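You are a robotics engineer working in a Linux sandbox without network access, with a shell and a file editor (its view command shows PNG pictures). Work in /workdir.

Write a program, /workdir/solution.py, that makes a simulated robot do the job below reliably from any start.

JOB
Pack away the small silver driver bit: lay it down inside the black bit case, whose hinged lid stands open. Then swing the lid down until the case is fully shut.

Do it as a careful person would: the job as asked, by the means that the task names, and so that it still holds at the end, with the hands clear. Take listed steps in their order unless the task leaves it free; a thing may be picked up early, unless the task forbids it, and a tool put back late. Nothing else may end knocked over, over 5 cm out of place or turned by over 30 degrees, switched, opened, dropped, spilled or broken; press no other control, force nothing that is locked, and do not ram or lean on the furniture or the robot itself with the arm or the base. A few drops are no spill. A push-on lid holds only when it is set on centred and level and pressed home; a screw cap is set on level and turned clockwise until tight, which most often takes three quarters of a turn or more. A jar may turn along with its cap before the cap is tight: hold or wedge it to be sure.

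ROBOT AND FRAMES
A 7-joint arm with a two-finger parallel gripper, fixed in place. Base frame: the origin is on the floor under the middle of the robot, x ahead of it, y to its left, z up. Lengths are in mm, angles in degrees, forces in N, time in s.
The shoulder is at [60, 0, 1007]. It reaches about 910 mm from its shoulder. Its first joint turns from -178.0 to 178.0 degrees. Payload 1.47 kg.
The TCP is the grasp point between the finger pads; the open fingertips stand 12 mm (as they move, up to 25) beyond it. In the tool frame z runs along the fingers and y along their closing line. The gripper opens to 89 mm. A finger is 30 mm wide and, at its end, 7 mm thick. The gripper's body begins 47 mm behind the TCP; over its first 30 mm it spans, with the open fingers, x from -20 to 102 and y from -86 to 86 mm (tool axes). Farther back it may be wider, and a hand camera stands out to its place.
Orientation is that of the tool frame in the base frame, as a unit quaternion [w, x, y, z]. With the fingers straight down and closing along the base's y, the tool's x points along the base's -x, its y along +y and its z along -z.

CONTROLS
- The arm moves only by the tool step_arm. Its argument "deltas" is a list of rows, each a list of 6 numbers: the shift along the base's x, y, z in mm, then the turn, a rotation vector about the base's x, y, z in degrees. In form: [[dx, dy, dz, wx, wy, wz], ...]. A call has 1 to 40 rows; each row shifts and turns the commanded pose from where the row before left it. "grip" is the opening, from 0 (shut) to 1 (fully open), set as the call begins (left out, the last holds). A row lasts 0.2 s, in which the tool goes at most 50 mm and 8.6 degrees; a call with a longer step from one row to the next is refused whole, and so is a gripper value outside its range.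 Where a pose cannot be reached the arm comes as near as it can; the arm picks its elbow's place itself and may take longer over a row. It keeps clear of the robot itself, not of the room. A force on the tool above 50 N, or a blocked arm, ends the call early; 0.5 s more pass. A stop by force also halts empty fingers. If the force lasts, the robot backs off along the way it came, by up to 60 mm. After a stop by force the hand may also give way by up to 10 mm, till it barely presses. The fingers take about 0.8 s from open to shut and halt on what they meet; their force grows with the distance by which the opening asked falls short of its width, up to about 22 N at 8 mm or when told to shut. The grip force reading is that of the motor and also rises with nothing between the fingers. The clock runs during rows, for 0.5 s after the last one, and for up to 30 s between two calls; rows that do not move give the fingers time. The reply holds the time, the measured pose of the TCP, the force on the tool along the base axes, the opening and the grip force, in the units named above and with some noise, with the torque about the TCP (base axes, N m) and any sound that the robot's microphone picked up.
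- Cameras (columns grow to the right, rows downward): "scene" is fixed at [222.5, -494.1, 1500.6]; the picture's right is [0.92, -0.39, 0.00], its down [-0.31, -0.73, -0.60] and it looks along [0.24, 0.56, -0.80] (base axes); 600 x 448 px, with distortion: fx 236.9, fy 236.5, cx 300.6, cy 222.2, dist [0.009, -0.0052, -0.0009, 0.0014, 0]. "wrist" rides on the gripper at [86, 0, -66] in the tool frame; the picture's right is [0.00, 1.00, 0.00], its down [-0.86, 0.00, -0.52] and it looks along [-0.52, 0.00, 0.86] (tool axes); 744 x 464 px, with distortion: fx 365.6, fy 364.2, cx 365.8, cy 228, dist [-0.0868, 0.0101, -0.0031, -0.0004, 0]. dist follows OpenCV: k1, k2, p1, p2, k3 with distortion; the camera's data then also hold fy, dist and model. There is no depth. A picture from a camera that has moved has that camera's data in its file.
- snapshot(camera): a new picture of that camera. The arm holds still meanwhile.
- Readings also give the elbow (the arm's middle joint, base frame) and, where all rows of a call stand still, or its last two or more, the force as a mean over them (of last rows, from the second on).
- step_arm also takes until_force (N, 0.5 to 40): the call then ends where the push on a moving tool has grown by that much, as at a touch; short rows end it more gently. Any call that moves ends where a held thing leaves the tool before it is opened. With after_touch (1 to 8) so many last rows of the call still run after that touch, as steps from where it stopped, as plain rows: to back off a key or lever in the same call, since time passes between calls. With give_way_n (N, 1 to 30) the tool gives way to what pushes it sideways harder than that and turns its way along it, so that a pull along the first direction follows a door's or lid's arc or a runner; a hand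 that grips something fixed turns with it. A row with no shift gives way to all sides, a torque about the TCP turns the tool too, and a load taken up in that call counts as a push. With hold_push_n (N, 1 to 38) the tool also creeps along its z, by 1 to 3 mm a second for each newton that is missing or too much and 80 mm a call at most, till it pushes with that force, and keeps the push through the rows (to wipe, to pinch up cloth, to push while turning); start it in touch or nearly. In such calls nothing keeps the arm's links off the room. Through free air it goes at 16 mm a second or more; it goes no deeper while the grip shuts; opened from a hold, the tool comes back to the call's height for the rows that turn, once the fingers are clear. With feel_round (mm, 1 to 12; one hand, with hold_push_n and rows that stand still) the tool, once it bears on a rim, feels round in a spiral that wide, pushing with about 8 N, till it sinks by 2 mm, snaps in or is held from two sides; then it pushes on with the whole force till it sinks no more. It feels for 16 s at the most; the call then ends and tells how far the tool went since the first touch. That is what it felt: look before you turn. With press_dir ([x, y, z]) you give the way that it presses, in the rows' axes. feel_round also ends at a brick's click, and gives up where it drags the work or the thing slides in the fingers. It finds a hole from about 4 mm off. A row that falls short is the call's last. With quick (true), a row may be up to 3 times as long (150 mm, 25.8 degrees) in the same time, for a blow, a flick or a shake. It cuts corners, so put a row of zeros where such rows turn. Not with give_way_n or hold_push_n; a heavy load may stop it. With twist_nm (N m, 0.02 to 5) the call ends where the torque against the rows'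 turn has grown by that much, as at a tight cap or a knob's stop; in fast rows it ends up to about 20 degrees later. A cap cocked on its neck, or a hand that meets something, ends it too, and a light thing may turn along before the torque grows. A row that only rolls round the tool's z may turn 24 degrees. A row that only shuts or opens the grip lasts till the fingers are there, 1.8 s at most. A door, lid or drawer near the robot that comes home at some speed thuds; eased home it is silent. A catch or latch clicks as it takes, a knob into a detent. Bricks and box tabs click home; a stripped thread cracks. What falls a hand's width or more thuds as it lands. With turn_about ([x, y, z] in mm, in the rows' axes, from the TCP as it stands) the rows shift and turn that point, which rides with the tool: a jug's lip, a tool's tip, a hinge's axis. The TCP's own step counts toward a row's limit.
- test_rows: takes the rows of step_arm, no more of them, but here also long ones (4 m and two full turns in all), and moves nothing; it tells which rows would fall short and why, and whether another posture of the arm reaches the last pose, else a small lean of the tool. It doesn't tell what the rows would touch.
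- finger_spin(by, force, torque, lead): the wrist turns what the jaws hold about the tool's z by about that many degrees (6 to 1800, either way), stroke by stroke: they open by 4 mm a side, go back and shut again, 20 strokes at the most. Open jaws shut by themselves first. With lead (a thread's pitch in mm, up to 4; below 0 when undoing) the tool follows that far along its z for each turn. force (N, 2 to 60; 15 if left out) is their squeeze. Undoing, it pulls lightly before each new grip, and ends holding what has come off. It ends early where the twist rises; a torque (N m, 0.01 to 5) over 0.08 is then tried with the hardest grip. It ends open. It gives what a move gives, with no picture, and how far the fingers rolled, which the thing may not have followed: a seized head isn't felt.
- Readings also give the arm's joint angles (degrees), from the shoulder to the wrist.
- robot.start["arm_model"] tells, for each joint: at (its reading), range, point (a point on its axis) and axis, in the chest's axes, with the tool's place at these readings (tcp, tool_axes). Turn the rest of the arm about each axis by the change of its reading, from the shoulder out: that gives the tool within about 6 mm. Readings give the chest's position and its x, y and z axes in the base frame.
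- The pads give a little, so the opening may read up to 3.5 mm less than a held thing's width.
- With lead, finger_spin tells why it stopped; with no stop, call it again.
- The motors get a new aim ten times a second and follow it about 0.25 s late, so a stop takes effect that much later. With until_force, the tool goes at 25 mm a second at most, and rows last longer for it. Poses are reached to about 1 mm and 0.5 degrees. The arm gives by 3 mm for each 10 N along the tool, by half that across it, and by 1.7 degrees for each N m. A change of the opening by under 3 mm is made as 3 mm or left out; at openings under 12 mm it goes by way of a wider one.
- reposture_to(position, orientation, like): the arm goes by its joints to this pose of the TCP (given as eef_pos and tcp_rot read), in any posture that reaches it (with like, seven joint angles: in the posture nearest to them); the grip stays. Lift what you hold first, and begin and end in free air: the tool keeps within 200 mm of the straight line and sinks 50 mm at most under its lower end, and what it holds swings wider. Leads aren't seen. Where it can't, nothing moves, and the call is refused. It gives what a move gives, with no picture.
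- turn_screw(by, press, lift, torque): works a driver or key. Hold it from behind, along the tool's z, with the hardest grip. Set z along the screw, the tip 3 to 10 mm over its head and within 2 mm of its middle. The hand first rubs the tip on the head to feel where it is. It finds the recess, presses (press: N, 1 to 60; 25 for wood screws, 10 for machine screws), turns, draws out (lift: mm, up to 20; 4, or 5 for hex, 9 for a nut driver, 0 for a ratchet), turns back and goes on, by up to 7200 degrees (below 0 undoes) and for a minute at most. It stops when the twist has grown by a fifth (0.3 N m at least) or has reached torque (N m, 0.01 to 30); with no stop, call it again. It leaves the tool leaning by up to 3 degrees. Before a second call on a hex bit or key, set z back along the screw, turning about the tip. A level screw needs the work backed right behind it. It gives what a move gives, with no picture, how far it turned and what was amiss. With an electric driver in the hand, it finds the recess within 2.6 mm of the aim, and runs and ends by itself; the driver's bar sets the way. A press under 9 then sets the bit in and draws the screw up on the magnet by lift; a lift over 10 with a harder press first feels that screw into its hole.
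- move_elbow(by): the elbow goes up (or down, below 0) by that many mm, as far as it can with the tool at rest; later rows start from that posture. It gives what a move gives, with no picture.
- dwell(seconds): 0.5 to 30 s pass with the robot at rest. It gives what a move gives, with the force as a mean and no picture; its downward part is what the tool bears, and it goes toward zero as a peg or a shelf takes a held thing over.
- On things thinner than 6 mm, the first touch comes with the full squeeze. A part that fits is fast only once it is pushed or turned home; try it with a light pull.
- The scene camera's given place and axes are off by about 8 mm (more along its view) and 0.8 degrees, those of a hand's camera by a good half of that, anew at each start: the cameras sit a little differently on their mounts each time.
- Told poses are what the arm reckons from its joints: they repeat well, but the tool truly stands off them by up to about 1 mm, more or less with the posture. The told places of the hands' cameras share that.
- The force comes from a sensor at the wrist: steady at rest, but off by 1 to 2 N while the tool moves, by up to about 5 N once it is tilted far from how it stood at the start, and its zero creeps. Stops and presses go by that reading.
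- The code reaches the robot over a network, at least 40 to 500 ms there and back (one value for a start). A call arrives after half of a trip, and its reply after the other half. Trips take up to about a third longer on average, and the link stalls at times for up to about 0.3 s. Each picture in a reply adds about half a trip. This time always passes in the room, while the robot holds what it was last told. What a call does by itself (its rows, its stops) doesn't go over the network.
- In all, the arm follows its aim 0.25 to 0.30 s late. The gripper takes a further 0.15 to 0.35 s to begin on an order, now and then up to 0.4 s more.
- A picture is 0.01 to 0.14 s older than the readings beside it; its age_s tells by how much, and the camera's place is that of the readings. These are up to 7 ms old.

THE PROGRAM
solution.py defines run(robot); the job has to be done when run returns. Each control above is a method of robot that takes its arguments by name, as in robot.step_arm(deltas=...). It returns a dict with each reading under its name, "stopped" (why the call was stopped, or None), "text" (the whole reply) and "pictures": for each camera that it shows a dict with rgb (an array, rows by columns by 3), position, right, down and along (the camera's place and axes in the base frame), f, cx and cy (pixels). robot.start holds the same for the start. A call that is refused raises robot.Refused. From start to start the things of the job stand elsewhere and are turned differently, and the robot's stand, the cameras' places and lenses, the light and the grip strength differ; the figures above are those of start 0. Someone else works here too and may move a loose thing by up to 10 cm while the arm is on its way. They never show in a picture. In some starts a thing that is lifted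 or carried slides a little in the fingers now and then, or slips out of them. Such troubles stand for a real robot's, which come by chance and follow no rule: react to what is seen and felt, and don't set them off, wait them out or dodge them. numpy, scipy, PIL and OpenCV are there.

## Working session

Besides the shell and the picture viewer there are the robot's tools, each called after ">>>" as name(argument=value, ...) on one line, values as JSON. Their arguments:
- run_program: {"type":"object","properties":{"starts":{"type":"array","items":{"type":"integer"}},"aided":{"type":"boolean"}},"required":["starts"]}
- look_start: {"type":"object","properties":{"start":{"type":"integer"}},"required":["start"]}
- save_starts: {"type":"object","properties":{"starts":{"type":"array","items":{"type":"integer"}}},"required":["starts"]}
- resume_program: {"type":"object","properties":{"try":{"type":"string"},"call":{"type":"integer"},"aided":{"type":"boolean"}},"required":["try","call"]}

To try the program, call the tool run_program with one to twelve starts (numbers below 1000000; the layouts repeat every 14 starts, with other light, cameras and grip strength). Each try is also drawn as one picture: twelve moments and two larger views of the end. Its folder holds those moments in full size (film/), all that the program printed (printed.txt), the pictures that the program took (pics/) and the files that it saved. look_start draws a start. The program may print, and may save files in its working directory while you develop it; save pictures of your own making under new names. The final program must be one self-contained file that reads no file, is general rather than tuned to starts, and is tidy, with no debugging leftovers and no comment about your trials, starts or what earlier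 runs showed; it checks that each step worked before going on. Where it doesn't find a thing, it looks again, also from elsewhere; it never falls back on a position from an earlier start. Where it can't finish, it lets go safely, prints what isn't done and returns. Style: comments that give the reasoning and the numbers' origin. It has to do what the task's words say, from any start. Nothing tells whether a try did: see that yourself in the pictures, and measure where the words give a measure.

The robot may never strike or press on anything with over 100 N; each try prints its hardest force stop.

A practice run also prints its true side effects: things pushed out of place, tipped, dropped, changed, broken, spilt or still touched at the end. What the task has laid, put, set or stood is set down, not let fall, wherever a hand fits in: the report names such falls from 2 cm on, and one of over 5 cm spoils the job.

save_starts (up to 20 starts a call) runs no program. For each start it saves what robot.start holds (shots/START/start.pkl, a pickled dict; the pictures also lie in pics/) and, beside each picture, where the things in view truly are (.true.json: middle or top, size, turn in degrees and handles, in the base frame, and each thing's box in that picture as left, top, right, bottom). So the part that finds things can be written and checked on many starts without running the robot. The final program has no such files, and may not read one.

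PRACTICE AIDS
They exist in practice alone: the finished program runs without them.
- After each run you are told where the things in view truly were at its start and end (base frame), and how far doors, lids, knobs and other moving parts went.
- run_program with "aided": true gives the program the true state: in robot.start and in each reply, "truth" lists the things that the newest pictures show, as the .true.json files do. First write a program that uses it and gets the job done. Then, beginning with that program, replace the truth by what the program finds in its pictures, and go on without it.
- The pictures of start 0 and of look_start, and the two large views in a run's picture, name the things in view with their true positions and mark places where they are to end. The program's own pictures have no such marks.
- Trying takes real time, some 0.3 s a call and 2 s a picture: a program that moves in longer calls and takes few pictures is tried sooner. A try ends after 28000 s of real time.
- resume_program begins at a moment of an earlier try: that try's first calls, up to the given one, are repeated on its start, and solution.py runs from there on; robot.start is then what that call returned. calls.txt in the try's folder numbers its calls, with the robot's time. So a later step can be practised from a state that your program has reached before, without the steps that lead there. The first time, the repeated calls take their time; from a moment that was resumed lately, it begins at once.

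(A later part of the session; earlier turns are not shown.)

```bash
cd /workdir; ls; ls dev; wc -l dev/p*.py; cat dev/p8*.py
```

```text
dev
pics
runs
shots
solution.py
start0
__pycache__
base.py
build.py
devrun.py
inject.py
injspec.py
lib.py
loader.txt
mont.py
mounts.pkl
ov.py
p0_head.py
p1_camera.py
p2_relief.py
p3_case.py
p4_bit.py
p5_arm.py
p6_room.py
p7_plan.py
p8_job.py
recs.py
rooms.pkl
rooms.py
tops.pkl
  114 dev/p0_head.py
  189 dev/p1_camera.py
   95 dev/p2_relief.py
  191 dev/p3_case.py
  139 dev/p4_bit.py
  200 dev/p5_arm.py
   58 dev/p6_room.py
  196 dev/p7_plan.py
  381 dev/p8_job.py
 1563 total


# ------------------------------------------------------------------- the job

class Setback(Exception):
    """A step didn't work, or things are no longer where they were seen."""


class Impasse(Setback):
    """A setback that no further attempt can mend."""


# The camera's stations over a spot: distance from the shoulder's axis, degrees to
# the side, and the picture's roll.  They span what the arm reaches at that height;
# turning the camera between pictures is what makes its mounting error show.
RING = ((600, 16, 30), (495, 14, 15), (470, 0, 0), (495, -14, -15), (600, -16, -30),
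        (640, -5, -10), (640, 5, 10))
EYE_HEIGHT = 365.0  # over the shoulder: about as high as the arm holds the camera over the bench
TRAVEL_GUARD, TOUCH = 6.0, 2.5  # N; the force reading is off by up to 2 N while moving
# The least scores for the bit.  A clear view of it gives about 0.8; the edge of another thing
# or a mark on the case's floor, about 0.5.  Where the bit is expected, less will do.
ON_BENCH, IN_CASE, EXPECTED = 0.63, 0.5, 0.4
ATTEMPTS = 10


class Job:
    def __init__(self, robot):
        self.arm = Arm(robot)
        self.kinematics = self.arm.kinematics
        self.high_views = []     # the latest pictures from above, for calibration and the wood's colour
        self.bench = self.room = self.bit = self.grasp = None
        self.spot = None         # the middle of the next survey; None calls for a search
        self.touch_offset = 0.0  # by how much the bench feels higher than it looks
        self.doubted = []        # places at which a glance has missed what was expected
        self.tried = []          # the poses of earlier grasps
        self.laid = False

    # ---- looking from above

    def look_from(self, eye, target, roll):
        """A picture from high up; a station that is out of reach is drawn in toward the base."""
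        inward = -heading(self.kinematics.azimuth(eye))
        for pull in range(0, 400, 20):
            pose = self.arm.viewpoint(eye + pull * inward, target, roll)
            if self.kinematics.solve(pose[None])[0][0]:
                break
        self.arm.swing(pose)
        self.high_views = self.high_views[-13:] + [self.arm.look()]
        return self.high_views[-1]

    def gauge(self):
        """Even out the pictures from above.  Up to the first map, they also calibrate camera and bench."""
        if self.room is None:
            self.arm.mount = calibrate(self.high_views)
            for view in self.high_views:
                view.remount(self.arm.mount)
            self.bench = bench_height(self.high_views)
        even_out(self.high_views, self.bench)

    def ring(self, spot, stations=RING):
        azimuth, z = self.kinematics.azimuth(spot), self.kinematics.shoulder[2] + EYE_HEIGHT
        target = level(spot) + UP * self.bench - 30 * heading(azimuth)  # keeps the spot clear of the fingers
        views = [self.look_from(self.kinematics.polar(azimuth + side, radius, z), target, roll)
                 for radius, side, roll in stations]
        self.gauge()
        return views

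    def search(self):
        """Sweep the camera round the robot, following the pale bench; gives the spot to survey."""
        arm, polar, shoulder = self.arm, self.kinematics.polar, self.kinematics.shoulder[2]
        start = float(self.kinematics.azimuth(arm.tcp))
        arm.go(at_height(arm.pose, max(arm.pose[2], shoulder + FREE_AIR)), step=30)
        arm.swing(np.r_[polar(start, 350, shoulder + FREE_AIR + 30), start, 0, 0])
        start, views = np.clip(start, -60, 60), {}
        while True:
            ends = [k for k in ((min(views) - 1, max(views) + 1) if views else (0,)) if abs(start + 20 * k) < 115]
            if not ends:
                raise Setback("the open case is nowhere to be seen")
            # The picture's right half looks on toward lower azimuths, its left half toward higher.
            k = ends[0] if len(ends) == 1 else max(
                ends, key=lambda k: np.array_split(views[k - np.sign(k)].grey, 2, axis=1)[k < 0].mean())
            near, far = ((500, 620), (570, 570))[k % 2]
            views[k] = self.look_from(polar(start + 20 * k, near, shoulder + EYE_HEIGHT),
                                      polar(start + 20 * k, far, shoulder - 90), 15 * (k % 3 - 1))
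            if len(views) >= 5:
                self.gauge()
                recent = list(views.values())[-7:]
                cases = find_cases(recent, self.bench)
                # Other dark things fit by less than half; the longer the sweep, the less is asked.
                if cases and cases[0].fit > 0.8 - 0.04 * len(views):
                    bit = best_bit(recent, self.bench, Grid(cases[0].foot, 350, 1.25), ON_BENCH, witnesses=2)
                    return (cases[0].foot + bit.centre) / 2 if bit else cases[0].foot

    def search_bit(self):
        """Look for the bit over the case and to either side of it; gives the spot to survey."""
        foot = self.room.case.foot
        for side in (0, -20, 20, -45, 45):
            spot = self.kinematics.polar(self.kinematics.azimuth(foot) + side, self.kinematics.radius(foot), 0)
            bit = best_bit(self.ring(spot), self.bench, Grid(spot, 330, 1.25), ON_BENCH)
            if bit:
                return (foot + 2 * bit.centre) / 3
        return foot

    def survey(self):
        """Photograph the place of work afresh, map it, and find the case and the bit."""
        spot, self.spot = self.search() if self.spot is None else self.spot, None
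        views = self.ring(spot)
        measure_heights(views, self.bench)
        grid = Grid(spot, 420, 3)
        tops = height_map(views, self.bench, grid)
        cases = [case for case in find_cases(views, self.bench) if case.fit > 0.45 and lid_stands(case, grid, tops)]
        if not cases:
            raise Setback("the open case isn't to be seen")
        case = cases[0]
        self.room = Room(self.bench, grid, tops, pale_map(views, self.bench, grid), case)
        fine = Grid(spot, 330, 1.25)
        cells = fine.points(0.0)
        bare = (sample(self.room.relief, *grid.index(cells)) < Room.LOW) & ~case.holds(cells)
        self.bit = best_bit(views, self.bench, fine, ON_BENCH, bare) or self.bit_in_case(views, IN_CASE)
        self.spot = (case.foot + self.bit.centre) / 2 if self.bit else case.foot
        LOG("survey", self, views)
        if self.bit and not case.holds(self.bit.centre):
            self.laid = False
        if not (self.bit or self.holding or self.laid):
            self.spot = self.search_bit()
            raise Setback("the bit isn't to be seen")

    def bit_in_case(self, views, least_score):
        case = self.room.case
        grid = Grid(case.foot, 130, 0.8)
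        return best_bit(views, self.bench + FLOOR, grid, least_score, case.holds(grid.points(0.0)))

    # ---- looking on the way

    def glance(self):
        """A picture from wherever the hand is."""
        view = self.arm.look()
        even_out(self.high_views + [view], self.bench)
        LOG("glance", self, [view])
        return view

    def doubt(self, place, reason):
        """A thing seems to have left its place.  If a survey finds it there still, that stands."""
        if all(np.linalg.norm(place - earlier) > 8 for earlier in self.doubted):
            self.doubted.append(place)
            raise Setback(reason)

    def check_case(self, view):
        """See that case and lid are as surveyed, if the picture shows a good part of their outline."""
        case = self.room.case
        if len(outline_edges(case, view, 7)[0]) >= 40:
            seen = fit_case(case, [view], (8, 5, 4))
            LOG("case", seen.fit, seen.gap_to(case))
            if seen.fit < 0.33 or seen.gap_to(case) > 9:  # one picture places it to about 4 mm
                self.doubt(case.foot, "the case isn't as it was")

    def check_bit(self, view):
        """See that the bit is as surveyed, unless it is hidden; gives how far aside it shows."""
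        bit = self.bit
        if self.room.hides(view.position, bit.ends + 2 * UP) or not view.read(view.clear, bit.centre[None])[1][0]:
            return None
        grid = Grid(bit.centre, 60, 0.8)
        near = np.linalg.norm(grid.points(bit.centre[2]) - bit.centre, axis=-1) < 15
        seen = best_bit([view], bit.centre[2] - BIT_THICKNESS / 2, grid, EXPECTED, near)
        LOG("bit", *([seen.score, seen.gap_to(bit)] if seen else []))
        if seen and seen.gap_to(bit) < 8:
            across = heading(bit.yaw + 90)
            return across * ((seen.centre - bit.centre) @ across)
        self.doubt(bit.centre, "the bit isn't where it was")
        return None

    # ---- moving

    @property
    def holding(self):
        # The shank is 6.4 to 7.3 mm wide and the pads give by up to 3.5 mm; empty fingers read 0.
        return self.grasp is not None and 2.0 < self.arm.opening < 9.0

    def travel(self, *stops):
        if not self.arm.go(*stops, guard=TRAVEL_GUARD):
            raise Setback("the hand was stopped on its way")

    def come_over(self, pose, opening=None):
        """From the free air to just over the things, above the pose."""
        over, gate = way_up(self.kinematics, self.room, pose)
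        if not self.arm.swing(gate):
            raise Setback("the hand was stopped on its way")
        if opening is not None:
            self.arm.set_opening(opening)
        self.travel(over)

    def rise(self):
        """Straight up out of the things, then on into the free air."""
        for _ in range(3):  # a move ends early if the bit slips out
            pose = self.arm.pose
            if pose[2] > self.kinematics.shoulder[2] + FREE_AIR - 20:
                return
            self.arm.go(*way_up(self.kinematics, self.room, pose), step=20)
        raise Setback("the hand can't get clear")

    def touch_down(self, pose, force=TOUCH):
        """Lower the fingers to the ground that the pose stands on; gives how far over the pose they stop."""
        self.arm.go(shifted(pose, (self.touch_offset - 10) * UP), guard=force, step=5)
        return self.arm.pose[2] - pose[2] - self.touch_offset

    def release(self):
        self.arm.set_opening(RELEASE_OPENING)
        self.grasp = None

    # ---- the steps

    def pick_up(self, grasp):
        arm = self.arm
        self.tried.append(grasp.pose)
        self.come_over(grasp.pose, grasp.opening)
        view = self.glance()
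        self.check_case(view)
        self.check_bit(view)
        self.travel(shifted(grasp.pose, 35 * UP))
        aside = self.check_bit(self.glance())
        if aside is not None:
            grasp.pose = shifted(grasp.pose, aside)
        self.travel(shifted(grasp.pose, 20 * UP))
        short = self.touch_down(grasp.pose)
        LOG("touch", short)
        if short > 4.5:  # the bench's height is seen to about 3 mm; on the bit they would stop 6 mm short
            raise Setback("the fingers were stopped short of the bench")
        self.touch_offset += short
        # A slight press keeps the lower fingertip on the bench while it shuts.
        arm.go(shifted(arm.pose, -(1 + 0.25 * abs(grasp.roll)) * UP))
        arm.set_opening(0)
        self.grasp = grasp
        LOG("width", arm.opening)
        if not self.holding:
            arm.set_opening(grasp.opening)
            raise Setback("the fingers didn't get the bit")

    def carry(self, *stops):
        """Travel with the bit in hand."""
        arrived = self.arm.go(*stops, guard=TRAVEL_GUARD)
        if not (arrived and self.holding):
            raise Setback("the hand was stopped on its way" if self.holding else "the bit has slipped out")

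    def lay_down(self, place):
        arm = self.arm
        if arm.pose[2] > self.bench + OVER_LID:
            self.come_over(place)
        else:
            z = plan_carry(self.kinematics, self.room, self.grasp, arm.pose, place)
            self.carry(at_height(arm.pose, z))
            self.check_case(self.glance())
            self.carry(at_height(place, z))
        self.check_case(self.glance())
        self.carry(shifted(place, 20 * UP))
        short = self.touch_down(place)
        if short > 6 and self.holding:  # the bit has tipped in the fingers: a firmer press levels it
            short = self.touch_down(place, 8.0)
        LOG("lay", short, arm.opening)
        if not self.holding:
            raise Setback("the bit has slipped out")
        if short > 12:
            raise Setback("the bit was stopped short of the case's floor")
        self.release()
        self.laid = True
        views = []
        for z in (110, OVER_LID):
            self.travel(at_height(place, self.bench + z))
            views.append(self.glance())
        self.check_case(views[-1])
        if not self.bit_in_case(views, EXPECTED):
            raise Setback("the bit doesn't show in the case")

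    def drag_out(self, start, goal):
        self.tried.append(start)
        self.come_over(start, 0.0)
        self.travel(shifted(start, 20 * UP))
        short = self.touch_down(start)
        LOG("touch", short)
        if short < 4.5:
            press = (self.arm.pose[2] - start[2] - 1.2) * UP  # the arm gives 0.3 mm for each newton
            self.arm.go(shifted(start, press), shifted(goal, press), guard=12.0, step=4)

    def pack_bit(self):
        """Lay the bit in the case.  One that has fallen in is taken up and laid anew."""
        kinematics, room, bit = self.kinematics, self.room, self.bit
        if self.holding:
            grasp = self.grasp
        elif sum(np.linalg.norm(level(pose[:3] - bit.centre)) < 20 for pose in self.tried) % 3 < 2:
            grasp = plan_grasp(kinematics, room, bit, self.tried)
        else:  # two grasps have failed at this spot
            grasp = None
        place = grasp and plan_place(kinematics, room, grasp)
        if place is not None:
            if not self.holding:
                self.pick_up(grasp)
            self.lay_down(place)
            return
        if self.holding:
            raise Setback("there is no room for the hand in the case")
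        drag = plan_drag(kinematics, room, bit)
        if room.case.holds(bit.centre) and (drag is None or len(self.tried) > 5):
            print("The bit has slipped into the case, where the fingers can't take it up again.")
            self.laid = True
            return
        if drag is not None:
            self.drag_out(*drag)
        raise Setback("the bit lay too near to something to be pinched")

    def press_lid(self, pose):
        """Press on the lid where the push has ended; True if it feels as low as a shut lid is."""
        home = shifted(pose, (self.bench + RIM + LID_THICKNESS - lowest_point(pose, 0.0)[0]) * UP)
        for force in (8.0, 20.0):
            ajar = self.touch_down(home, force)
            LOG("lid", ajar)
            if ajar < 1.5:  # where the fingers press, that is about a degree
                return ajar > -6  # any lower, and they have missed the case
        return False

    def shut_lid(self):
        """Push the lid over and press it home; two of click, feel and sight have to bear that out."""
        case, clicks = self.room.case, self.arm.clicks
        push = plan_push(self.kinematics, self.room)
        if push is None:
            raise Setback("there is no room for the hand behind the lid")
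        self.rise()
        self.come_over(push[0], 0.0)
        self.check_case(self.glance())
        self.travel(*push)
        felt = self.press_lid(push[-1])
        heard = self.arm.clicks > clicks
        self.rise()
        views = self.ring(case.foot, (RING[1], RING[3]))
        shut = fit_case(replace(case, lid=0.0), views, (12, 8))
        seen = shut.fit > max(0.5, outline_fit(case, views))
        LOG("shut", felt, heard, shut.fit, outline_fit(case, views))
        if sum((heard, felt, seen)) < 2:
            raise Impasse("the lid is down but won't go home") if seen else Setback("the lid isn't shut")

    def attempt(self):
        """Take up the job from whatever state things are in."""
        if self.room is not None:
            self.rise()
            if not self.holding:
                self.arm.set_opening(FULL_OPENING)  # open fingers hide least of the picture
        self.survey()
        if not self.laid:
            self.pack_bit()
        self.shut_lid()

    def withdraw(self):
        """Put a held bit back where it was taken from, and draw the hand clear."""
        if self.room is None:
            return
        self.rise()
        if self.holding:
            self.come_over(self.grasp.pose)
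            self.travel(shifted(self.grasp.pose, 20 * UP))
            self.touch_down(self.grasp.pose)
            self.release()
            self.rise()


def run(robot):
    job, setbacks = Job(robot), []
    while len(setbacks) < ATTEMPTS:
        try:
            job.attempt()
        except (Setback, robot.Refused) as setback:
            print(f"Setback: {setback}.")
            setbacks.append(str(setback))
            if isinstance(setback, Impasse) or setbacks[-4:] == 4 * setbacks[-1:]:
                break
        else:
            print("The bit lies in the case and the lid is shut.")
            return
    try:
        job.withdraw()
    except (Setback, robot.Refused) as setback:
        print(f"Stopped while withdrawing: {setback}.")
    print("Not done: " + ("the bit is in the case, but the lid isn't known to be shut." if job.laid
                          else "the bit isn't packed away and the lid isn't shut."))
```

```bash
cd /workdir; cat dev/p0_head.py dev/p1_camera.py dev/p2_relief.py
```

```text
"""Lay the driver bit in the open bit case, then swing the lid shut.

Plan: photograph the bench from above with the hand camera; from those pictures
calibrate that camera, map the heights of everything on the bench and find the
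case and the bit; pick the bit up, lay it on the case's floor, push the lid
over and press it home.  Every step is checked by sight or touch.

Lengths are in mm, angles in degrees, forces in N, all in the base frame unless
the tool frame is named.
"""
import itertools
from dataclasses import dataclass, replace

import cv2
import numpy as np
from scipy import ndimage
from scipy.optimize import least_squares
from scipy.spatial.transform import Rotation

UP = np.array([0.0, 0.0, 1.0])


# ------------------------------------------------------------------ geometry

def unit(v):
    v = np.asarray(v, float)
    return v / np.linalg.norm(v, axis=-1, keepdims=True)


def heading(degrees):
    """The level unit vector at that angle (or each of those angles) from the base's x."""
    angle = np.radians(degrees)
    return np.stack([np.cos(angle), np.sin(angle), 0 * angle], -1)


def bearing(v):
    return float(np.degrees(np.arctan2(v[1], v[0])))


def wrapped(degrees):
    return (degrees + 180) % 360 - 180


def level(v):
    return np.array([v[0], v[1], 0.0])


def turn(axis, degrees):
    return Rotation.from_rotvec(np.radians(degrees) * unit(axis)).as_matrix()


def box_corners(xs, ys, zs):
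    return np.array(list(itertools.product(xs, ys, zs)), float)


def box_distance(offsets, halves):
    """Signed distance to a box of these half sizes, for offsets from its middle."""
    beyond = np.abs(offsets) - halves
    return np.linalg.norm(np.maximum(beyond, 0), axis=-1) + np.minimum(beyond.max(-1), 0)


def box_points(xs, ys, zs, step):
    """Points on the faces of an axis-parallel box, about a step apart."""
    ticks = [np.linspace(a, b, int(np.ceil((b - a) / step)) + 1) for a, b in (xs, ys, zs)]
    grid = np.stack(np.meshgrid(*ticks, indexing="ij"), -1)
    shell = np.ones(grid.shape[:3], bool)
    shell[1:-1, 1:-1, 1:-1] = False
    return grid[shell]


# ---------------------------------------------------------------- hand shape

FULL_OPENING = 89.0


def tip_length(opening):
    """How far the fingertips stand beyond the TCP.

    Each finger rides on a 55 mm link, which swings it from 12 mm out when open
    to 25 mm out when nearly shut.
    """
    return np.sqrt(55.0 ** 2 - (opening / 2 - 9.0) ** 2) - 30.0


def finger_boxes(opening):
    """Boxes (x, y and z ranges in the tool frame) round both fingers and their links."""
    gap, tip = opening / 2, tip_length(opening)
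    # 30 mm wide and 7 mm thick at the end; the rest is the hand's profile, felt against an edge.
    one = [((-15, 15), (gap, gap + 7), (tip - 7.5, tip)),
           ((-16, 16), (gap, gap + 17), (tip - 44, tip - 7.5)),
           ((-16, 16), (gap, gap + 23), (tip - 50, tip - 44)),
           ((-16, 16), (gap, gap + 29), (tip - 56, tip - 50)),
           ((-16, 16), (gap, gap + 41), (tip - 60, tip - 56)),
           ((-10, 10), (gap, gap + 52), (tip - 85, tip - 60))]
    return one + [(x, (-y[1], -y[0]), z) for x, y, z in one]


# Behind the fingers, measured likewise and off pictures: the gripper's body, the
# box on its back, the camera and its stalk, the cable plug and the wrist's tube.
BODY_BOXES = [((-22, 28), (-50, 50), (-82, -47)),
              ((-37, 37), (-49, 49), (-150, -82)),
              ((-56, -22), (-18, 18), (-118, -82)),
              ((62, 107), (-23, 23), (-100, -64)),
              ((35, 66), (-8, 8), (-122, -86)),
              ((-12, 12), (-52, -35), (-170, -145)),
              ((-40, 40), (-40, 40), (-290, -150))]


def hand_points(opening):
    """Points on the outside of the whole hand, closer together on the fingers."""
    boxes = finger_boxes(opening) + BODY_BOXES
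    points = np.vstack([box_points(*box, 15 if box in BODY_BOXES else 9) for box in boxes])
    low, high = np.moveaxis(np.array(boxes, float), 2, 0)
    return points[~((points[:, None] > low) & (points[:, None] < high)).all(2).any(1)]


# ------------------------------------------------------------------- cameras

def sample(image, u, v, outside=0.0):
    """Bilinear samples of an image at pixel positions of any shape."""
    shape, count, width = np.shape(u), np.size(u), 1024
    maps = [np.resize(np.clip(a, -1e4, 1e4).astype(np.float32), (-(-count // width), width))
            for a in (u, v)]
    out = cv2.remap(image, *maps, cv2.INTER_LINEAR, borderValue=(outside,) * 4)
    return out.reshape(-1, *image.shape[2:])[:count].reshape(shape + image.shape[2:])


class View:
    """One picture, freed of lens distortion, with its camera's pose."""

    def __init__(self, picture, hand=None):
        """hand is (TCP, tool axes, opening) for a picture by the hand camera."""
        self.hand = hand
        self.K = np.array([[picture["f"], 0, picture["cx"]],
                           [0, picture.get("fy", picture["f"]), picture["cy"]], [0, 0, 1.0]])
        rgb = np.ascontiguousarray(picture["rgb"])
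        maps = cv2.initUndistortRectifyMap(self.K, np.array(picture.get("dist", [0] * 5), float),
                                           None, self.K, rgb.shape[1::-1], cv2.CV_32FC1)
        self.rgb = cv2.remap(rgb, *maps, cv2.INTER_CUBIC, borderMode=cv2.BORDER_REPLICATE)
        self.told = (np.array(picture["position"], float), Rotation.from_matrix(
            np.column_stack([picture[k] for k in ("right", "down", "along")])).as_matrix())
        self.grey = cv2.cvtColor(self.rgb, cv2.COLOR_RGB2GRAY)
        self.features = self.even = self.steel = self.heights = None  # worked out when needed
        self.remount(np.zeros(6))

    def pose(self, mount):
        """Place and axes, given the mount's error (shift and turn in the camera's axes)."""
        position, axes = self.told
        return (position + axes @ mount[:3],
                axes @ Rotation.from_rotvec(np.radians(mount[3:])).as_matrix())

    def remount(self, mount):
        self.position, self.axes = self.pose(mount)
        self.clear = np.zeros(self.rgb.shape[:2], np.float32)
        self.clear[2:-2, 2:-2] = 1
        if self.hand is not None:
            # Blank out the fingers: widely while the mount's error is unknown.
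            tcp, axes, opening = self.hand
            margin = 2.5 if mount.any() else 8.0
            for box in finger_boxes(opening):
                corners = box_corners(*[(a - margin, b + margin) for a, b in box])
                u, v, _ = self.project(corners @ axes.T + tcp)
                outline = cv2.convexHull(np.c_[u, v].clip(-3000, 3000).astype(np.int32))
                cv2.fillConvexPoly(self.clear, outline, 0)

    def project(self, points):
        c = (points - self.position) @ self.axes
        depth = np.maximum(c[..., 2], 1e-3)
        return (self.K[0, 0] * c[..., 0] / depth + self.K[0, 2],
                self.K[1, 1] * c[..., 1] / depth + self.K[1, 2], depth)

    def rays(self, u, v):
        c = np.stack([(u - self.K[0, 2]) / self.K[0, 0], (v - self.K[1, 2]) / self.K[1, 1],
                      np.ones(np.shape(u))], -1)
        return c @ self.axes.T

    def on_plane(self, u, v, z):
        """Where the pixels' rays meet the level plane (or planes) at height z."""
        rays = self.rays(u, v)
        return self.position + rays * ((z - self.position[2]) / np.minimum(rays[..., 2], -1e-3))[..., None]

    def from_plane(self, z):
        """The homography from (x, y, 1) on the level plane at height z to pixels."""
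        return self.K @ self.axes.T @ np.column_stack([[1, 0, 0], [0, 1, 0], UP * z - self.position])

    def read(self, image, points):
        """Samples of an image of this view at base-frame points, and which are in sight."""
        u, v, _ = self.project(points)
        return sample(image, u, v), sample(self.clear, u, v) > 0.99


def matched_pixels(a, b):
    """Pixel positions of the SIFT features that two views share."""
    for view in (a, b):
        if view.features is None:
            # The low threshold admits wood grain; the precise upscale avoids a quarter-pixel bias.
            sift = cv2.SIFT_create(1200, 3, 0.012, 10, 1.6, True)
            keys, codes = sift.detectAndCompute(view.grey, view.clear.astype(np.uint8))
            view.features = np.array([k.pt for k in keys]).reshape(-1, 2), codes
    if min(len(a.features[0]), len(b.features[0])) < 2:
        return np.zeros((0, 2)), np.zeros((0, 2))
    pairs = cv2.BFMatcher().knnMatch(a.features[1], b.features[1], k=2)
    good = np.array([(m.queryIdx, m.trainIdx) for m, n in pairs if m.distance < 0.75 * n.distance],
                    int).reshape(-1, 2)
    return a.features[0][good[:, 0]], b.features[0][good[:, 1]]


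def calibrate(views):
    """The hand camera's mounting error, from features that the views share.

    The rays to one feature from two views have to meet; the error that makes
    them miss least is taken, held to its stated size (5 mm, 0.5 degrees).
    """
    pairs = []
    for i, j in itertools.combinations(range(len(views)), 2):
        a, b = views[i], views[j]
        if 30 < np.linalg.norm(a.position - b.position) < 420:
            pa, pb = matched_pixels(a, b)
            pairs.append((i, j, unit(a.rays(*pa.T) @ a.axes), unit(b.rays(*pb.T) @ b.axes)))
    spread = np.array([5, 5, 5, 0.5, 0.5, 0.5])

    def misses(mount):
        poses = [view.pose(mount) for view in views]
        out = [mount / spread * 0.7]
        for i, j, ra, rb in pairs:
            base = unit(poses[j][0] - poses[i][0])
            na, nb = np.cross(base, ra @ poses[i][1].T), np.cross(base, rb @ poses[j][1].T)
            size = np.sqrt((na ** 2).sum(1) + (nb ** 2).sum(1))
            out.append(views[0].K[0, 0] * (np.cross(na, nb) @ base) / size)  # in pixels
        return np.concatenate(out)

    mount = np.zeros(6)
    for tolerance in (3.0, 0.6):
        mount = least_squares(misses, mount, loss="cauchy", f_scale=tolerance, x_scale=spread).x
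    return mount


class Grid:
    """A level raster: cell (row, column) lies at corner + cell * (column, row)."""

    def __init__(self, centre, half, cell):
        self.cell, self.size = cell, int(2 * half / cell) + 1
        self.corner = np.array(centre[:2], float) - half
        self.to_base = np.array([[cell, 0, self.corner[0]], [0, cell, self.corner[1]], [0, 0, 1.0]])

    def points(self, z):
        ticks = np.arange(self.size) * self.cell
        x, y = np.meshgrid(self.corner[0] + ticks, self.corner[1] + ticks)
        return np.stack([x, y, np.broadcast_to(z, x.shape)], -1)

    def index(self, points):
        """Column and row of base-frame points."""
        return tuple((points[..., k] - self.corner[k]) / self.cell for k in (0, 1))

    def warp(self, view, image, z):
        """An image of the view as it would lie on the level plane at height z."""
        return cv2.warpPerspective(image, view.from_plane(z) @ self.to_base, (self.size,) * 2,
                                   flags=cv2.INTER_LINEAR | cv2.WARP_INVERSE_MAP)


def light_level(views):
    """The grey level that parts the bench's pale wood from the floor and from most things.

    Exposure varies by about a fifth from picture to picture; the floor is under half as bright.
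    """
    return 0.6 * max(np.percentile(view.grey, 85) for view in views)


def bench_height(views):
    """The height at which the views agree best about the wood's grain."""
    grid = Grid(np.mean([view.position for view in views], axis=0), 550, 2.5)
    light, grains = light_level(views), []
    for view in views:
        grey = view.grey.astype(np.float32)
        fine = cv2.GaussianBlur(grey, (0, 0), 1.2) - cv2.GaussianBlur(grey, (0, 0), 4)
        fine /= np.sqrt(cv2.GaussianBlur(fine ** 2, (0, 0), 6) + 0.5)
        grains.append(fine * (grey > light) * view.clear)

    def agreement(z):
        laid = [grid.warp(view, grain, z) for view, grain in zip(views, grains)]
        return float((sum(laid) ** 2 - sum(a ** 2 for a in laid)).sum())

    lowest = min(view.position[2] for view in views)
    best = max(np.arange(600, lowest - 150, 4.0), key=agreement)
    return float(max(best + np.arange(-4, 4.1, 0.5), key=agreement))


def even_out(views, bench):
    """Give each view an image .even, in which the bench's wood is (1, 1, 1).

    Exposure and colour cast change from picture to picture; wood is what the
    light pixels mostly are where the views overlap.
    """
    grid = Grid(np.mean([view.position for view in views], axis=0), 600, 5)
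    laid = np.array([np.where(grid.warp(view, view.clear, bench)[..., None] > 0.99,
                              grid.warp(view, cv2.blur(view.rgb, (5, 5)), bench), 0)
                     for view in views], float)
    seen, light = laid.any(-1), laid.mean(-1) > light_level(views)
    wood = light & (light.sum(0) >= 0.7 * seen.sum(0))
    for view, image, mask in zip(views, laid, wood):
        if view.even is None:
            colour = np.median(image[mask] if mask.sum() > 100 else laid[wood], axis=0)
            view.even = (view.rgb / colour).astype(np.float32)


# ------------------------------------------------------ heights on the bench

# Heights over the bench that are tried for each pixel: closely spaced where the
# hand will work, sparsely for the tallest things and for the floor far below.
LEVELS = np.r_[-920, -750, -600, -470, -360, -270, -190, -130, -85, -55, -32, -18, -10,
               np.arange(-4, 172, 4), np.arange(174, 340, 8)].astype(float)
HALF_SIZE = np.diag([0.5, 0.5, 1])


def smooth_costs(cost, small, large):
    """Semi-global matching: sum the costs along rows and columns, charging for steps."""
    total = np.zeros_like(cost)
    for axis, way in itertools.product((0, 1), (1, -1)):
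        lines, sums, jumps = (np.moveaxis(a, axis, 0)[::way] for a in (cost, total, large))
        run = np.zeros_like(lines[0])
        for line, out, jump in zip(lines, sums, jumps):
            run -= run.min(1, keepdims=True)
            best = np.minimum(run, jump[:, None])
            best[:, 1:] = np.minimum(best[:, 1:], run[:, :-1] + small)
            best[:, :-1] = np.minimum(best[:, :-1], run[:, 1:] + small)
            run = line + best
            out += run
    return total


def pixel_heights(view, others, bench):
    """The height of what each pixel shows, by a plane sweep at half resolution."""
    def prepared(v):
        colour = np.sqrt(cv2.pyrDown(v.even))
        grey = colour.mean(2)
        fine = grey - cv2.GaussianBlur(grey, (0, 0), 2)
        fine /= np.sqrt(cv2.GaussianBlur(fine ** 2, (0, 0), 2) + 0.006 ** 2)
        # Shading differs between views far more than hue and fine texture do.
        channels = np.dstack([3 * grey, 8 * (colour[..., 0] - colour[..., 2]),
                              8 * (colour[..., 1] - grey), 0.25 * fine])
        return np.where(v.clear[::2, ::2, None] > 0, channels, 100).astype(np.float32)

    own, sources = prepared(view), [prepared(other) for other in others]
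    size, add_up = own.shape[1::-1], np.ones((1, 4), np.float32)
    cost = np.empty((len(LEVELS), *own.shape[:2]), np.float32)
    for k, z in enumerate(bench + LEVELS):
        to_plane = np.linalg.inv(HALF_SIZE @ view.from_plane(z))
        each = []
        for other, source in zip(others, sources):
            laid = cv2.warpPerspective(source, HALF_SIZE @ other.from_plane(z) @ to_plane, size,
                                       flags=cv2.INTER_LINEAR | cv2.WARP_INVERSE_MAP,
                                       borderValue=(100,) * 4)
            gap = cv2.transform(cv2.absdiff(own, laid), add_up)
            # Out of the other's sight costs about as much as a poor match.
            each.append(cv2.blur(np.where(gap > 20, np.float32(0.45), np.minimum(gap, 1)), (3, 3)))
        each = np.array(each)
        # The worst view is left out, as something may hide the spot from it.
        cost[k] = (each.sum(0) - each.max(0)) / (len(each) - 1) if len(each) > 2 else each.mean(0)
    edges = cv2.morphologyEx(own[..., :3], cv2.MORPH_GRADIENT, np.ones((3, 3))).sum(2)
    total = smooth_costs(np.ascontiguousarray(cost.transpose(1, 2, 0)), 0.12,
                         0.5 + 2.5 / (1 + (edges / 0.4) ** 2))
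    return np.where(view.clear[::2, ::2] > 0, bench + LEVELS[total.argmin(2)], np.nan).astype(np.float32)


def measure_heights(views, bench):
    """Give each view an image .heights, matched against the four views nearest to it."""
    for view in views:
        others = sorted((other for other in views if other is not view),
                        key=lambda other: np.linalg.norm(other.position - view.position))
        view.heights = pixel_heights(view, others[:4], bench)


def pale_map(views, bench, grid):
    """Where the grid's cells look pale in most views: bench, and not the floor beyond its edge."""
    pale = sum(grid.warp(view, (view.even.mean(2) > 0.62) * view.clear, bench) for view in views)
    return np.float32(pale > 0.5 * sum(grid.warp(view, view.clear, bench) for view in views))


def height_map(views, bench, grid):
    """The top of whatever stands on each cell of the grid.

    Each view votes on each point in space: free where it sees past the point,
    solid where it sees a surface at the point, and weakly solid behind that.
    Only what is joined to the bench counts, which drops false matches in mid-air.
    """
    top = np.full((grid.size,) * 2, bench, np.float32)
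    standing = np.ones(top.shape, np.uint8)
    for z in bench + LEVELS[LEVELS >= 8]:
        seen = np.array([cv2.warpPerspective(
            view.heights, HALF_SIZE @ view.from_plane(z) @ grid.to_base, top.shape,
            flags=cv2.INTER_NEAREST | cv2.WARP_INVERSE_MAP, borderValue=np.nan) for view in views]) - z
        free, hidden = (seen < -5).sum(0), (seen >= 22).sum(0)
        hits = np.isfinite(seen).sum(0) - free - hidden
        standing = cv2.dilate(standing, np.ones((3, 3))) * (hits + hidden >= 0.6 * free)
        solid = standing * ((hits + 0.35 * hidden > free) & (hits >= 2))
        # High up, few views overlap, so it takes a wider patch to be believed.
        top[ndimage.binary_opening(solid, np.ones((2, 2) if z < bench + 165 else (5, 5)))] = z
    return top
```

```bash
cd /workdir; cat dev/p3_case.py dev/p4_bit.py
```

```text
# ------------------------------------------------------------------ the case

# The case's measures; its x runs along the hinge and its y points at the hinge.
HALF_LENGTH, HALF_WIDTH, RIM, WALL, FLOOR = 85.0, 50.0, 50.0, 7.0, 4.0
LID_THICKNESS, LID_TAB = 14.0, 7.0


@dataclass
class Case:
    foot: np.ndarray    # the middle of its underside
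    yaw: float
    lid: float = 90.0   # how far the lid stands open
    fit: float = 0.0    # the share of its outline that the pictures confirm

    @property
    def axes(self):
        return np.column_stack([heading(self.yaw), heading(self.yaw + 90), UP])

    def to_base(self, points):
        return np.asarray(points, float) @ self.axes.T + self.foot

    def to_own(self, points):
        return (points - self.foot) @ self.axes

    @property
    def lid_axes(self):
        """Along the hinge, from the hinge to the lid's free edge, and out of the lid's top."""
        c, s = np.cos(np.radians(self.lid)), np.sin(np.radians(self.lid))
        return self.axes @ np.array([[1, 0, 0], [0, -c, s], [0, s, c]])

    def on_lid(self, points):
        return np.asarray(points, float) @ self.lid_axes.T + self.to_base([0, HALF_WIDTH, RIM])

    def to_lid(self, points):
        return (points - self.to_base([0, HALF_WIDTH, RIM])) @ self.lid_axes

    def distance_to_lid(self, points):
        halves = np.array([HALF_LENGTH, HALF_WIDTH + LID_TAB / 2, LID_THICKNESS / 2])
        return box_distance(self.to_lid(points) - halves * (0, 1, 1), halves)

    def boxes(self):
        """The corners of body and lid as they look: rounded edges take 2 mm off each outline."""
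        x, y = HALF_LENGTH - 2, HALF_WIDTH - 2
        return np.array([self.to_base(box_corners((-x, x), (-y, y), (0, RIM))),
                         self.on_lid(box_corners((-x, x), (2, 2 + 2 * y), (1, LID_THICKNESS - 1)))])

    def gap_to(self, other):
        """How far the corners lie from those of another estimate."""
        return float(np.linalg.norm(self.boxes() - other.boxes(), axis=-1).max())

    def holds(self, points):
        """Whether points lie over the case's floor."""
        return box_distance(self.to_own(points)[..., :2], (HALF_LENGTH, HALF_WIDTH)) < -WALL


def darkness(view):
    """1 for black plastic (under a third of the wood's brightness), 0 for wood."""
    return np.clip((0.62 - view.even.max(2)) / 0.3, 0, 1)


def case_guesses(views, bench, count=6):
    """Rough poses at which body and upright lid are dark in all views, and their surroundings not."""
    grid = Grid(np.mean([view.position for view in views], axis=0), 520, 5)
    darks = [darkness(view) * view.clear for view in views]
    layers = []
    for z in (25, 95, 135):
        seen = np.array([grid.warp(view, view.clear, bench + z) for view in views])
        dark = np.array([grid.warp(view, d, bench + z) for view, d in zip(views, darks)])
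        solid = (dark.sum(0) / np.maximum(seen.sum(0), 1)) ** 3
        layers.append(np.where(seen.sum(0) > 0.9, solid - 0.5, 0).astype(np.float32))
    stencil = Grid((0, 0), 130, grid.cell).points(0.0)
    yaws, scores = np.arange(-180, 180, 6.0), []
    for yaw in yaws:
        x, y = np.abs(stencil @ heading(yaw)), stencil @ heading(yaw + 90)
        body = np.maximum(x - HALF_LENGTH, np.abs(y) - HALF_WIDTH)
        lid = np.maximum(x - HALF_LENGTH, np.abs(y - HALF_WIDTH - LID_THICKNESS / 2) - LID_THICKNESS / 2)
        score = 0
        for layer, shape, weight in zip(layers, (body, lid, lid), (0.5, 0.25, 0.25)):
            inside, around = shape < 0, (shape > 6) & (shape < 28)
            kernel = (inside / inside.sum() - around / around.sum()).astype(np.float32)
            score = score + weight * cv2.filter2D(layer, -1, kernel, borderType=cv2.BORDER_CONSTANT)
        scores.append(score)
    scores = np.array(scores)
    peaks = np.argwhere((scores == ndimage.maximum_filter(scores, 7, mode="wrap")) & (scores > 0.1))
    peaks = sorted(peaks, key=lambda p: -scores[tuple(p)])[:count]
    return [Case(grid.points(bench)[row, column], yaws[k]) for k, row, column in peaks]


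def outline(case, view):
    """Points on the case's silhouette, as weights of its 16 corners, and their outward normals."""
    corners = case.boxes()
    u, v, depth = view.project(corners)
    if depth.min() < 20:
        return np.zeros((0, 16)), np.zeros((0, 2))
    pixels, per_mm = np.stack([u, v], -1).astype(np.float32), view.K[0, 0] / depth.mean()
    hulls = [cv2.convexHull(p, returnPoints=False)[:, 0] for p in pixels]
    weights, normals = [], []
    for k, hull in enumerate(hulls):
        other = pixels[1 - k][hulls[1 - k]]
        for a, b in zip(hull, np.roll(hull, -1)):
            side = pixels[k, b] - pixels[k, a]
            length = np.linalg.norm(side) / per_mm
            normal = unit([side[1], -side[0]])
            normal *= np.sign(normal @ (pixels[k, a] - pixels[k].mean(0)))
            for t in np.arange(8, length - 7, 6) / length:  # not on the rounded corners
                spot = pixels[k, a] + t * side
                if all(cv2.pointPolygonTest(other, (spot + normal * per_mm * out).tolist(), False) < 0
                       for out in (1, 7)):
                    weights.append(np.eye(16)[8 * k + a] * (1 - t) + np.eye(16)[8 * k + b] * t)
                    normals.append(normal)
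    return np.reshape(weights, (-1, 16)), np.reshape(normals, (-1, 2))


def outline_edges(case, view, reach):
    """The dark-to-light edge within reach (mm) of each silhouette point that is in sight.

    Gives the points' weights and normals, and each edge's pixel, offset and
    strength: 1 against wood, little against the dark floor.
    """
    weights, normals = outline(case, view)
    if not len(weights):
        return weights, normals, np.zeros((0, 2)), np.zeros(0), np.zeros(0)
    u, v, depth = view.project(weights @ case.boxes().reshape(16, 3))
    steps = np.arange(-reach - 2, reach + 2.1, 0.5)
    us, vs = (a[:, None] + np.outer(normals[:, k] * view.K[0, 0] / depth, steps)
              for k, a in enumerate((u, v)))
    in_sight = sample(view.clear, us, vs).min(1) > 0.99
    shade = sample(cv2.GaussianBlur(view.even.mean(2), (0, 0), 0.8), us, vs)
    inner, outer = shade[:, :-8], shade[:, 8:]
    rise = (outer - inner) * (inner < 0.6)
    best = (rise * (1 - 0.4 * (steps[4:-4] / reach) ** 2)).argmax(1)
    rows = np.arange(len(best))
    found = np.c_[us[rows, best + 4], vs[rows, best + 4]]
    strength = (np.clip((rise[rows, best] - 0.03) / 0.3, 0, 1)
                * np.clip((outer[rows, best] - 0.45) / 0.2, 0.03, 1))
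    return tuple(a[in_sight] for a in (weights, normals, found, steps[best + 4], strength))


def outline_fit(case, views):
    """The share of the silhouette that lies on an edge in the pictures.

    Stretches with no clear edge anywhere near, as against the floor, count for half.
    """
    edges = [outline_edges(case, view, 7) for view in views]
    offset, strength = (np.concatenate([e[k] for e in edges]) for k in (3, 4))
    clear = strength > 0.15
    return float((clear & (np.abs(offset) <= 2.5)).sum() / max(clear.sum() + 0.5 * (~clear).sum(), 30))


def fit_case(case, views, reaches=(16, 12, 8, 5, 4)):
    """Shift and turn the case and swing its lid until its silhouette lies on the pictures' edges."""
    def moved(start, x):
        return Case(start.foot + [x[0], x[1], 0], start.yaw + x[2], start.lid + x[3])

    def misses(x, start, edges):
        corners = moved(start, x).boxes().reshape(16, 3)
        out = [x / [10, 10, 7, 2]]  # a light pull to the guess, for what no edge pins down
        for view, (weights, normals, found, _, strength) in zip(views, edges):
            u, v, depth = view.project(weights @ corners)
            miss = ((np.c_[u, v] - found) * normals).sum(1) * depth / view.K[0, 0]
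            out.append(np.sqrt(strength * np.log1p((miss / 2) ** 2)) * np.sign(miss))
        return np.concatenate(out)

    for reach in reaches:
        edges = [outline_edges(case, view, reach) for view in views]
        # The lid is let go last, or it would swing to the first edge that it meets.
        bounds = np.array([30, 30, 20, 4 if reach < 6 else 0.01])
        case = moved(case, least_squares(misses, np.zeros(4), bounds=(-bounds, bounds),
                                         args=(case, edges)).x)
    case.fit = outline_fit(case, views)
    return case


def find_cases(views, bench):
    """What may be the open case in the views, the best-fitting first."""
    cases = sorted((fit_case(guess, views) for guess in case_guesses(views, bench)), key=lambda case: -case.fit)
    # The lid stays put from about 65 to 105 degrees, and one fit swings it by 8 at most.
    cases += [fit_case(replace(case, lid=lid), views) for case in cases[:2] for lid in (70, 80, 101)]
    return sorted(cases, key=lambda case: -case.fit)


def lid_stands(case, grid, tops):
    """Whether the height map has a ridge where this case's lid would stand.

    From above, a case turned end for end has nearly the same outline.
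    """
    ridge = case.on_lid([(x, 2 * HALF_WIDTH, LID_THICKNESS / 2) for x in range(-70, 71, 10)])
    found = sample(ndimage.maximum_filter(tops, 5), *grid.index(ridge))
    return np.median(np.abs(found - ridge[:, 2])) < 20


# ------------------------------------------------------------------- the bit

BIT_LENGTH, BIT_SHANK, BIT_THICKNESS = 50.0, 37.0, 6.35  # a quarter-inch hexagon with a slim tip


@dataclass
class Bit:
    centre: np.ndarray  # the middle of its shank
    yaw: float          # from the shank to the tip
    score: float = 0.0

    @property
    def ends(self):
        return self.centre + np.outer((-BIT_SHANK / 2, BIT_LENGTH - BIT_SHANK / 2), heading(self.yaw))

    def gap_to(self, other):
        """How far its ends lie from those of another sighting, whichever end is taken for the tip."""
        return min(np.linalg.norm(self.ends - ends, axis=1).max() for ends in (other.ends, other.ends[::-1]))


def steel_colours(view):
    """Log brightness, blueness and greenness, all 0 for wood; steel is a little bluer."""
    if view.steel is None:
        log = np.log(np.maximum(view.even, 0) + 0.15) - np.log(1.15)
        red, green, blue = cv2.split(cv2.GaussianBlur(log, (0, 0), 0.8))
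        view.steel = np.dstack([log.mean(2), 2 * (blue - red), 2 * green - blue - red])
    return view.steel


def bit_likeness(views, centres, yaws):
    """For each view, how much each candidate looks like the bit (up to 1; NaN if out of sight).

    Steel mirrors the room, so it may be lighter or darker than the ground.  What
    counts is that the whole shank differs from the ground to either side, that
    it is grey, that both sides look alike and that it ends where the bit would.
    """
    along = np.arange(-28.5, 41, 3.0)
    behind, shank, tip, beyond = along < -21, abs(along) < 18, abs(along - 25) < 5, along > 34
    across = np.array([-9.5, -7.5, -2.4, -1.2, 0, 1.2, 2.4, 7.5, 9.5])
    ahead = heading(yaws)
    points = (centres[:, None, None] + ahead[:, None, None] * along[:, None, None]
              + np.cross(UP, ahead)[:, None, None] * across[:, None])
    out = []
    for view in views:
        colour, in_sight = view.read(steel_colours(view), points)
        bar, left, right = colour[:, :, 2:-2], colour[:, :, :2].mean(2), colour[:, :, -2:].mean(2)
        contrast = np.minimum(*(np.linalg.norm(bar - side[:, :, None], axis=-1).mean(2)
                                for side in (left, right)))
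        strong = np.maximum(contrast[:, shank].mean(1), 0.02)
        share = np.minimum(contrast / strong[:, None], 1)
        shape = (share[:, shank].mean(1) - 0.7 * share[:, behind].mean(1) - 0.3 * share[:, beyond].mean(1)
                 + 0.25 * np.minimum(share[:, tip].mean(1), 0.7))
        unlike = np.linalg.norm(left - right, axis=-1)[:, shank].mean(1)
        blueness, greenness = bar[:, shank].mean((1, 2))[:, 1:].T
        tinted = np.maximum(np.abs(blueness - 0.2) - 0.25, 0) + np.maximum(np.abs(greenness) - 0.06, 0)
        score = (np.maximum(shape, 0) * strong / (strong + 0.06 + 0.5 * unlike)
                 / (1 + (tinted / 0.1) ** 2))
        out.append(np.where(in_sight[:, shank].all((1, 2)), score, np.nan))
    return np.array(out)


def bit_guesses(views, z, grid, allowed, count=25):
    """Places and yaws of thin bars at height z, within the grid's allowed cells."""
    width = int(22 / grid.cell) | 1
    odd, seen = [], []
    for view in views:
        laid = grid.warp(view, steel_colours(view), z)[..., :2]
        coarse = np.clip(laid * 60 + 140, 0, 255).astype(np.uint8)
        ground = np.dstack([cv2.medianBlur(np.ascontiguousarray(coarse[..., k]), width) for k in (0, 1)])
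        clear = cv2.erode(grid.warp(view, view.clear, z), np.ones((5, 5)))
        odd.append(np.minimum(np.linalg.norm(laid - (ground - 139.5) / 60, axis=2), 0.4) * clear)
        seen.append(clear)
    odd = (sum(odd) / np.maximum(sum(seen), min(2, len(views)))).astype(np.float32)
    stencil = Grid((0, 0), 20 * grid.cell, grid.cell).points(0.0)
    best, best_yaw = np.zeros_like(odd), np.zeros_like(odd)
    for yaw in np.arange(0, 180, 7.5):
        x, y = np.abs(stencil @ heading(yaw)), np.abs(stencil @ heading(yaw + 90))
        inside = (x < BIT_SHANK / 2) * np.clip((3.5 - y) / grid.cell, 0, 1)
        around = (x < BIT_SHANK / 2) * (y > 6) * (y < 11)
        score = cv2.filter2D(odd, -1, (inside / inside.sum() - around / around.sum()).astype(np.float32))
        best_yaw[score > best] = yaw
        best = np.maximum(best, score)
    best *= allowed
    peaks = np.argwhere((best == ndimage.maximum_filter(best, int(20 / grid.cell))) & (best > 0.04))
    peaks = sorted(peaks, key=lambda p: -best[tuple(p)])[:count]
    places = grid.points(z)
    return [Bit(places[tuple(p)], float(best_yaw[tuple(p)])) for p in peaks]


def fit_bit(bit, views, witnesses):
    """Move a guess to where it looks most like the bit, by the mean of that many of the best views."""
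    for slides, shifts, turns in ((np.arange(-12, 13, 3), (-1.5, 0, 1.5), (-5, 0, 5, 175, 180, 185)),
                                  ((-1.5, 0, 1.5), (-0.7, 0, 0.7), (-3, -1.5, 0, 1.5, 3))):
        tries = np.array(list(itertools.product(slides, shifts, turns)), float)
        centres = bit.centre + tries[:, :1] * heading(bit.yaw) + tries[:, 1:2] * heading(bit.yaw + 90)
        each = bit_likeness(views, centres, bit.yaw + tries[:, 2])
        scores = np.sort(np.nan_to_num(each), axis=0)[-witnesses:].mean(0)
        k = scores.argmax()
        bit = Bit(centres[k], float(bit.yaw + tries[k, 2]), float(scores[k]))
    return bit


def refine_bit(bit, views):
    """Lay the bit's outline over what differs from the ground in the views that show it well."""
    each = np.nan_to_num(bit_likeness(views, bit.centre[None], np.array([bit.yaw]))[:, 0])
    patch = Grid((0, 0), 50, 0.5).points(0.0)[70:-70]
    points = patch @ np.array([heading(bit.yaw), heading(bit.yaw + 90), UP]) + bit.centre
    odd = 0
    for view in (view for view, score in zip(views, each) if score >= 0.6 * each.max()):
        colour, in_sight = view.read(steel_colours(view), points)
        sides = colour[8:16].mean(0), colour[-16:-8].mean(0)
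        gap = np.minimum(*(np.linalg.norm(colour - side, axis=-1) for side in sides))
        odd = odd + np.minimum(gap, 0.35) * in_sight

    def overlap(x):
        along = (patch - [x[0], x[1], 0]) @ heading(x[2])
        across = np.abs((patch - [x[0], x[1], 0]) @ heading(x[2] + 90))
        depth = np.minimum(np.where(along < BIT_SHANK / 2, 3.6, 2.2) - across,
                           BIT_LENGTH / 2 - np.abs(along - (BIT_LENGTH - BIT_SHANK) / 2))
        inside, around = np.clip(0.5 + depth, 0, 1), np.clip(4 + depth, 0, 1)
        return (odd * inside).sum() / inside.sum() - (odd * around).sum() / around.sum()

    best = np.array(max(itertools.product(range(-18, 19, 3), (-2, 0, 2), (-4, 0, 4, 176, 180, 184)),
                        key=overlap), float)
    for step in (1, 0.5):
        best = max((best + step * np.array(d) for d in itertools.product((-1.5, 0, 1.5), (-0.7, 0, 0.7),
                                                                        (-1.5, 0, 1.5))), key=overlap)
    return Bit(bit.centre + best[0] * heading(bit.yaw) + best[1] * heading(bit.yaw + 90),
               bit.yaw + best[2], bit.score)


def best_bit(views, ground, grid, least_score, allowed=1, witnesses=4):
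    """The likeliest bit lying at the ground's height in the grid's allowed cells, or None."""
    guesses = bit_guesses(views, ground + BIT_THICKNESS / 2, grid, allowed)
    bits = sorted((fit_bit(guess, views, witnesses) for guess in guesses), key=lambda bit: -bit.score)
    LOG("scores", *[b.score for b in bits[:2]])
    return refine_bit(bits[0], views) if bits and bits[0].score > least_score else None
```

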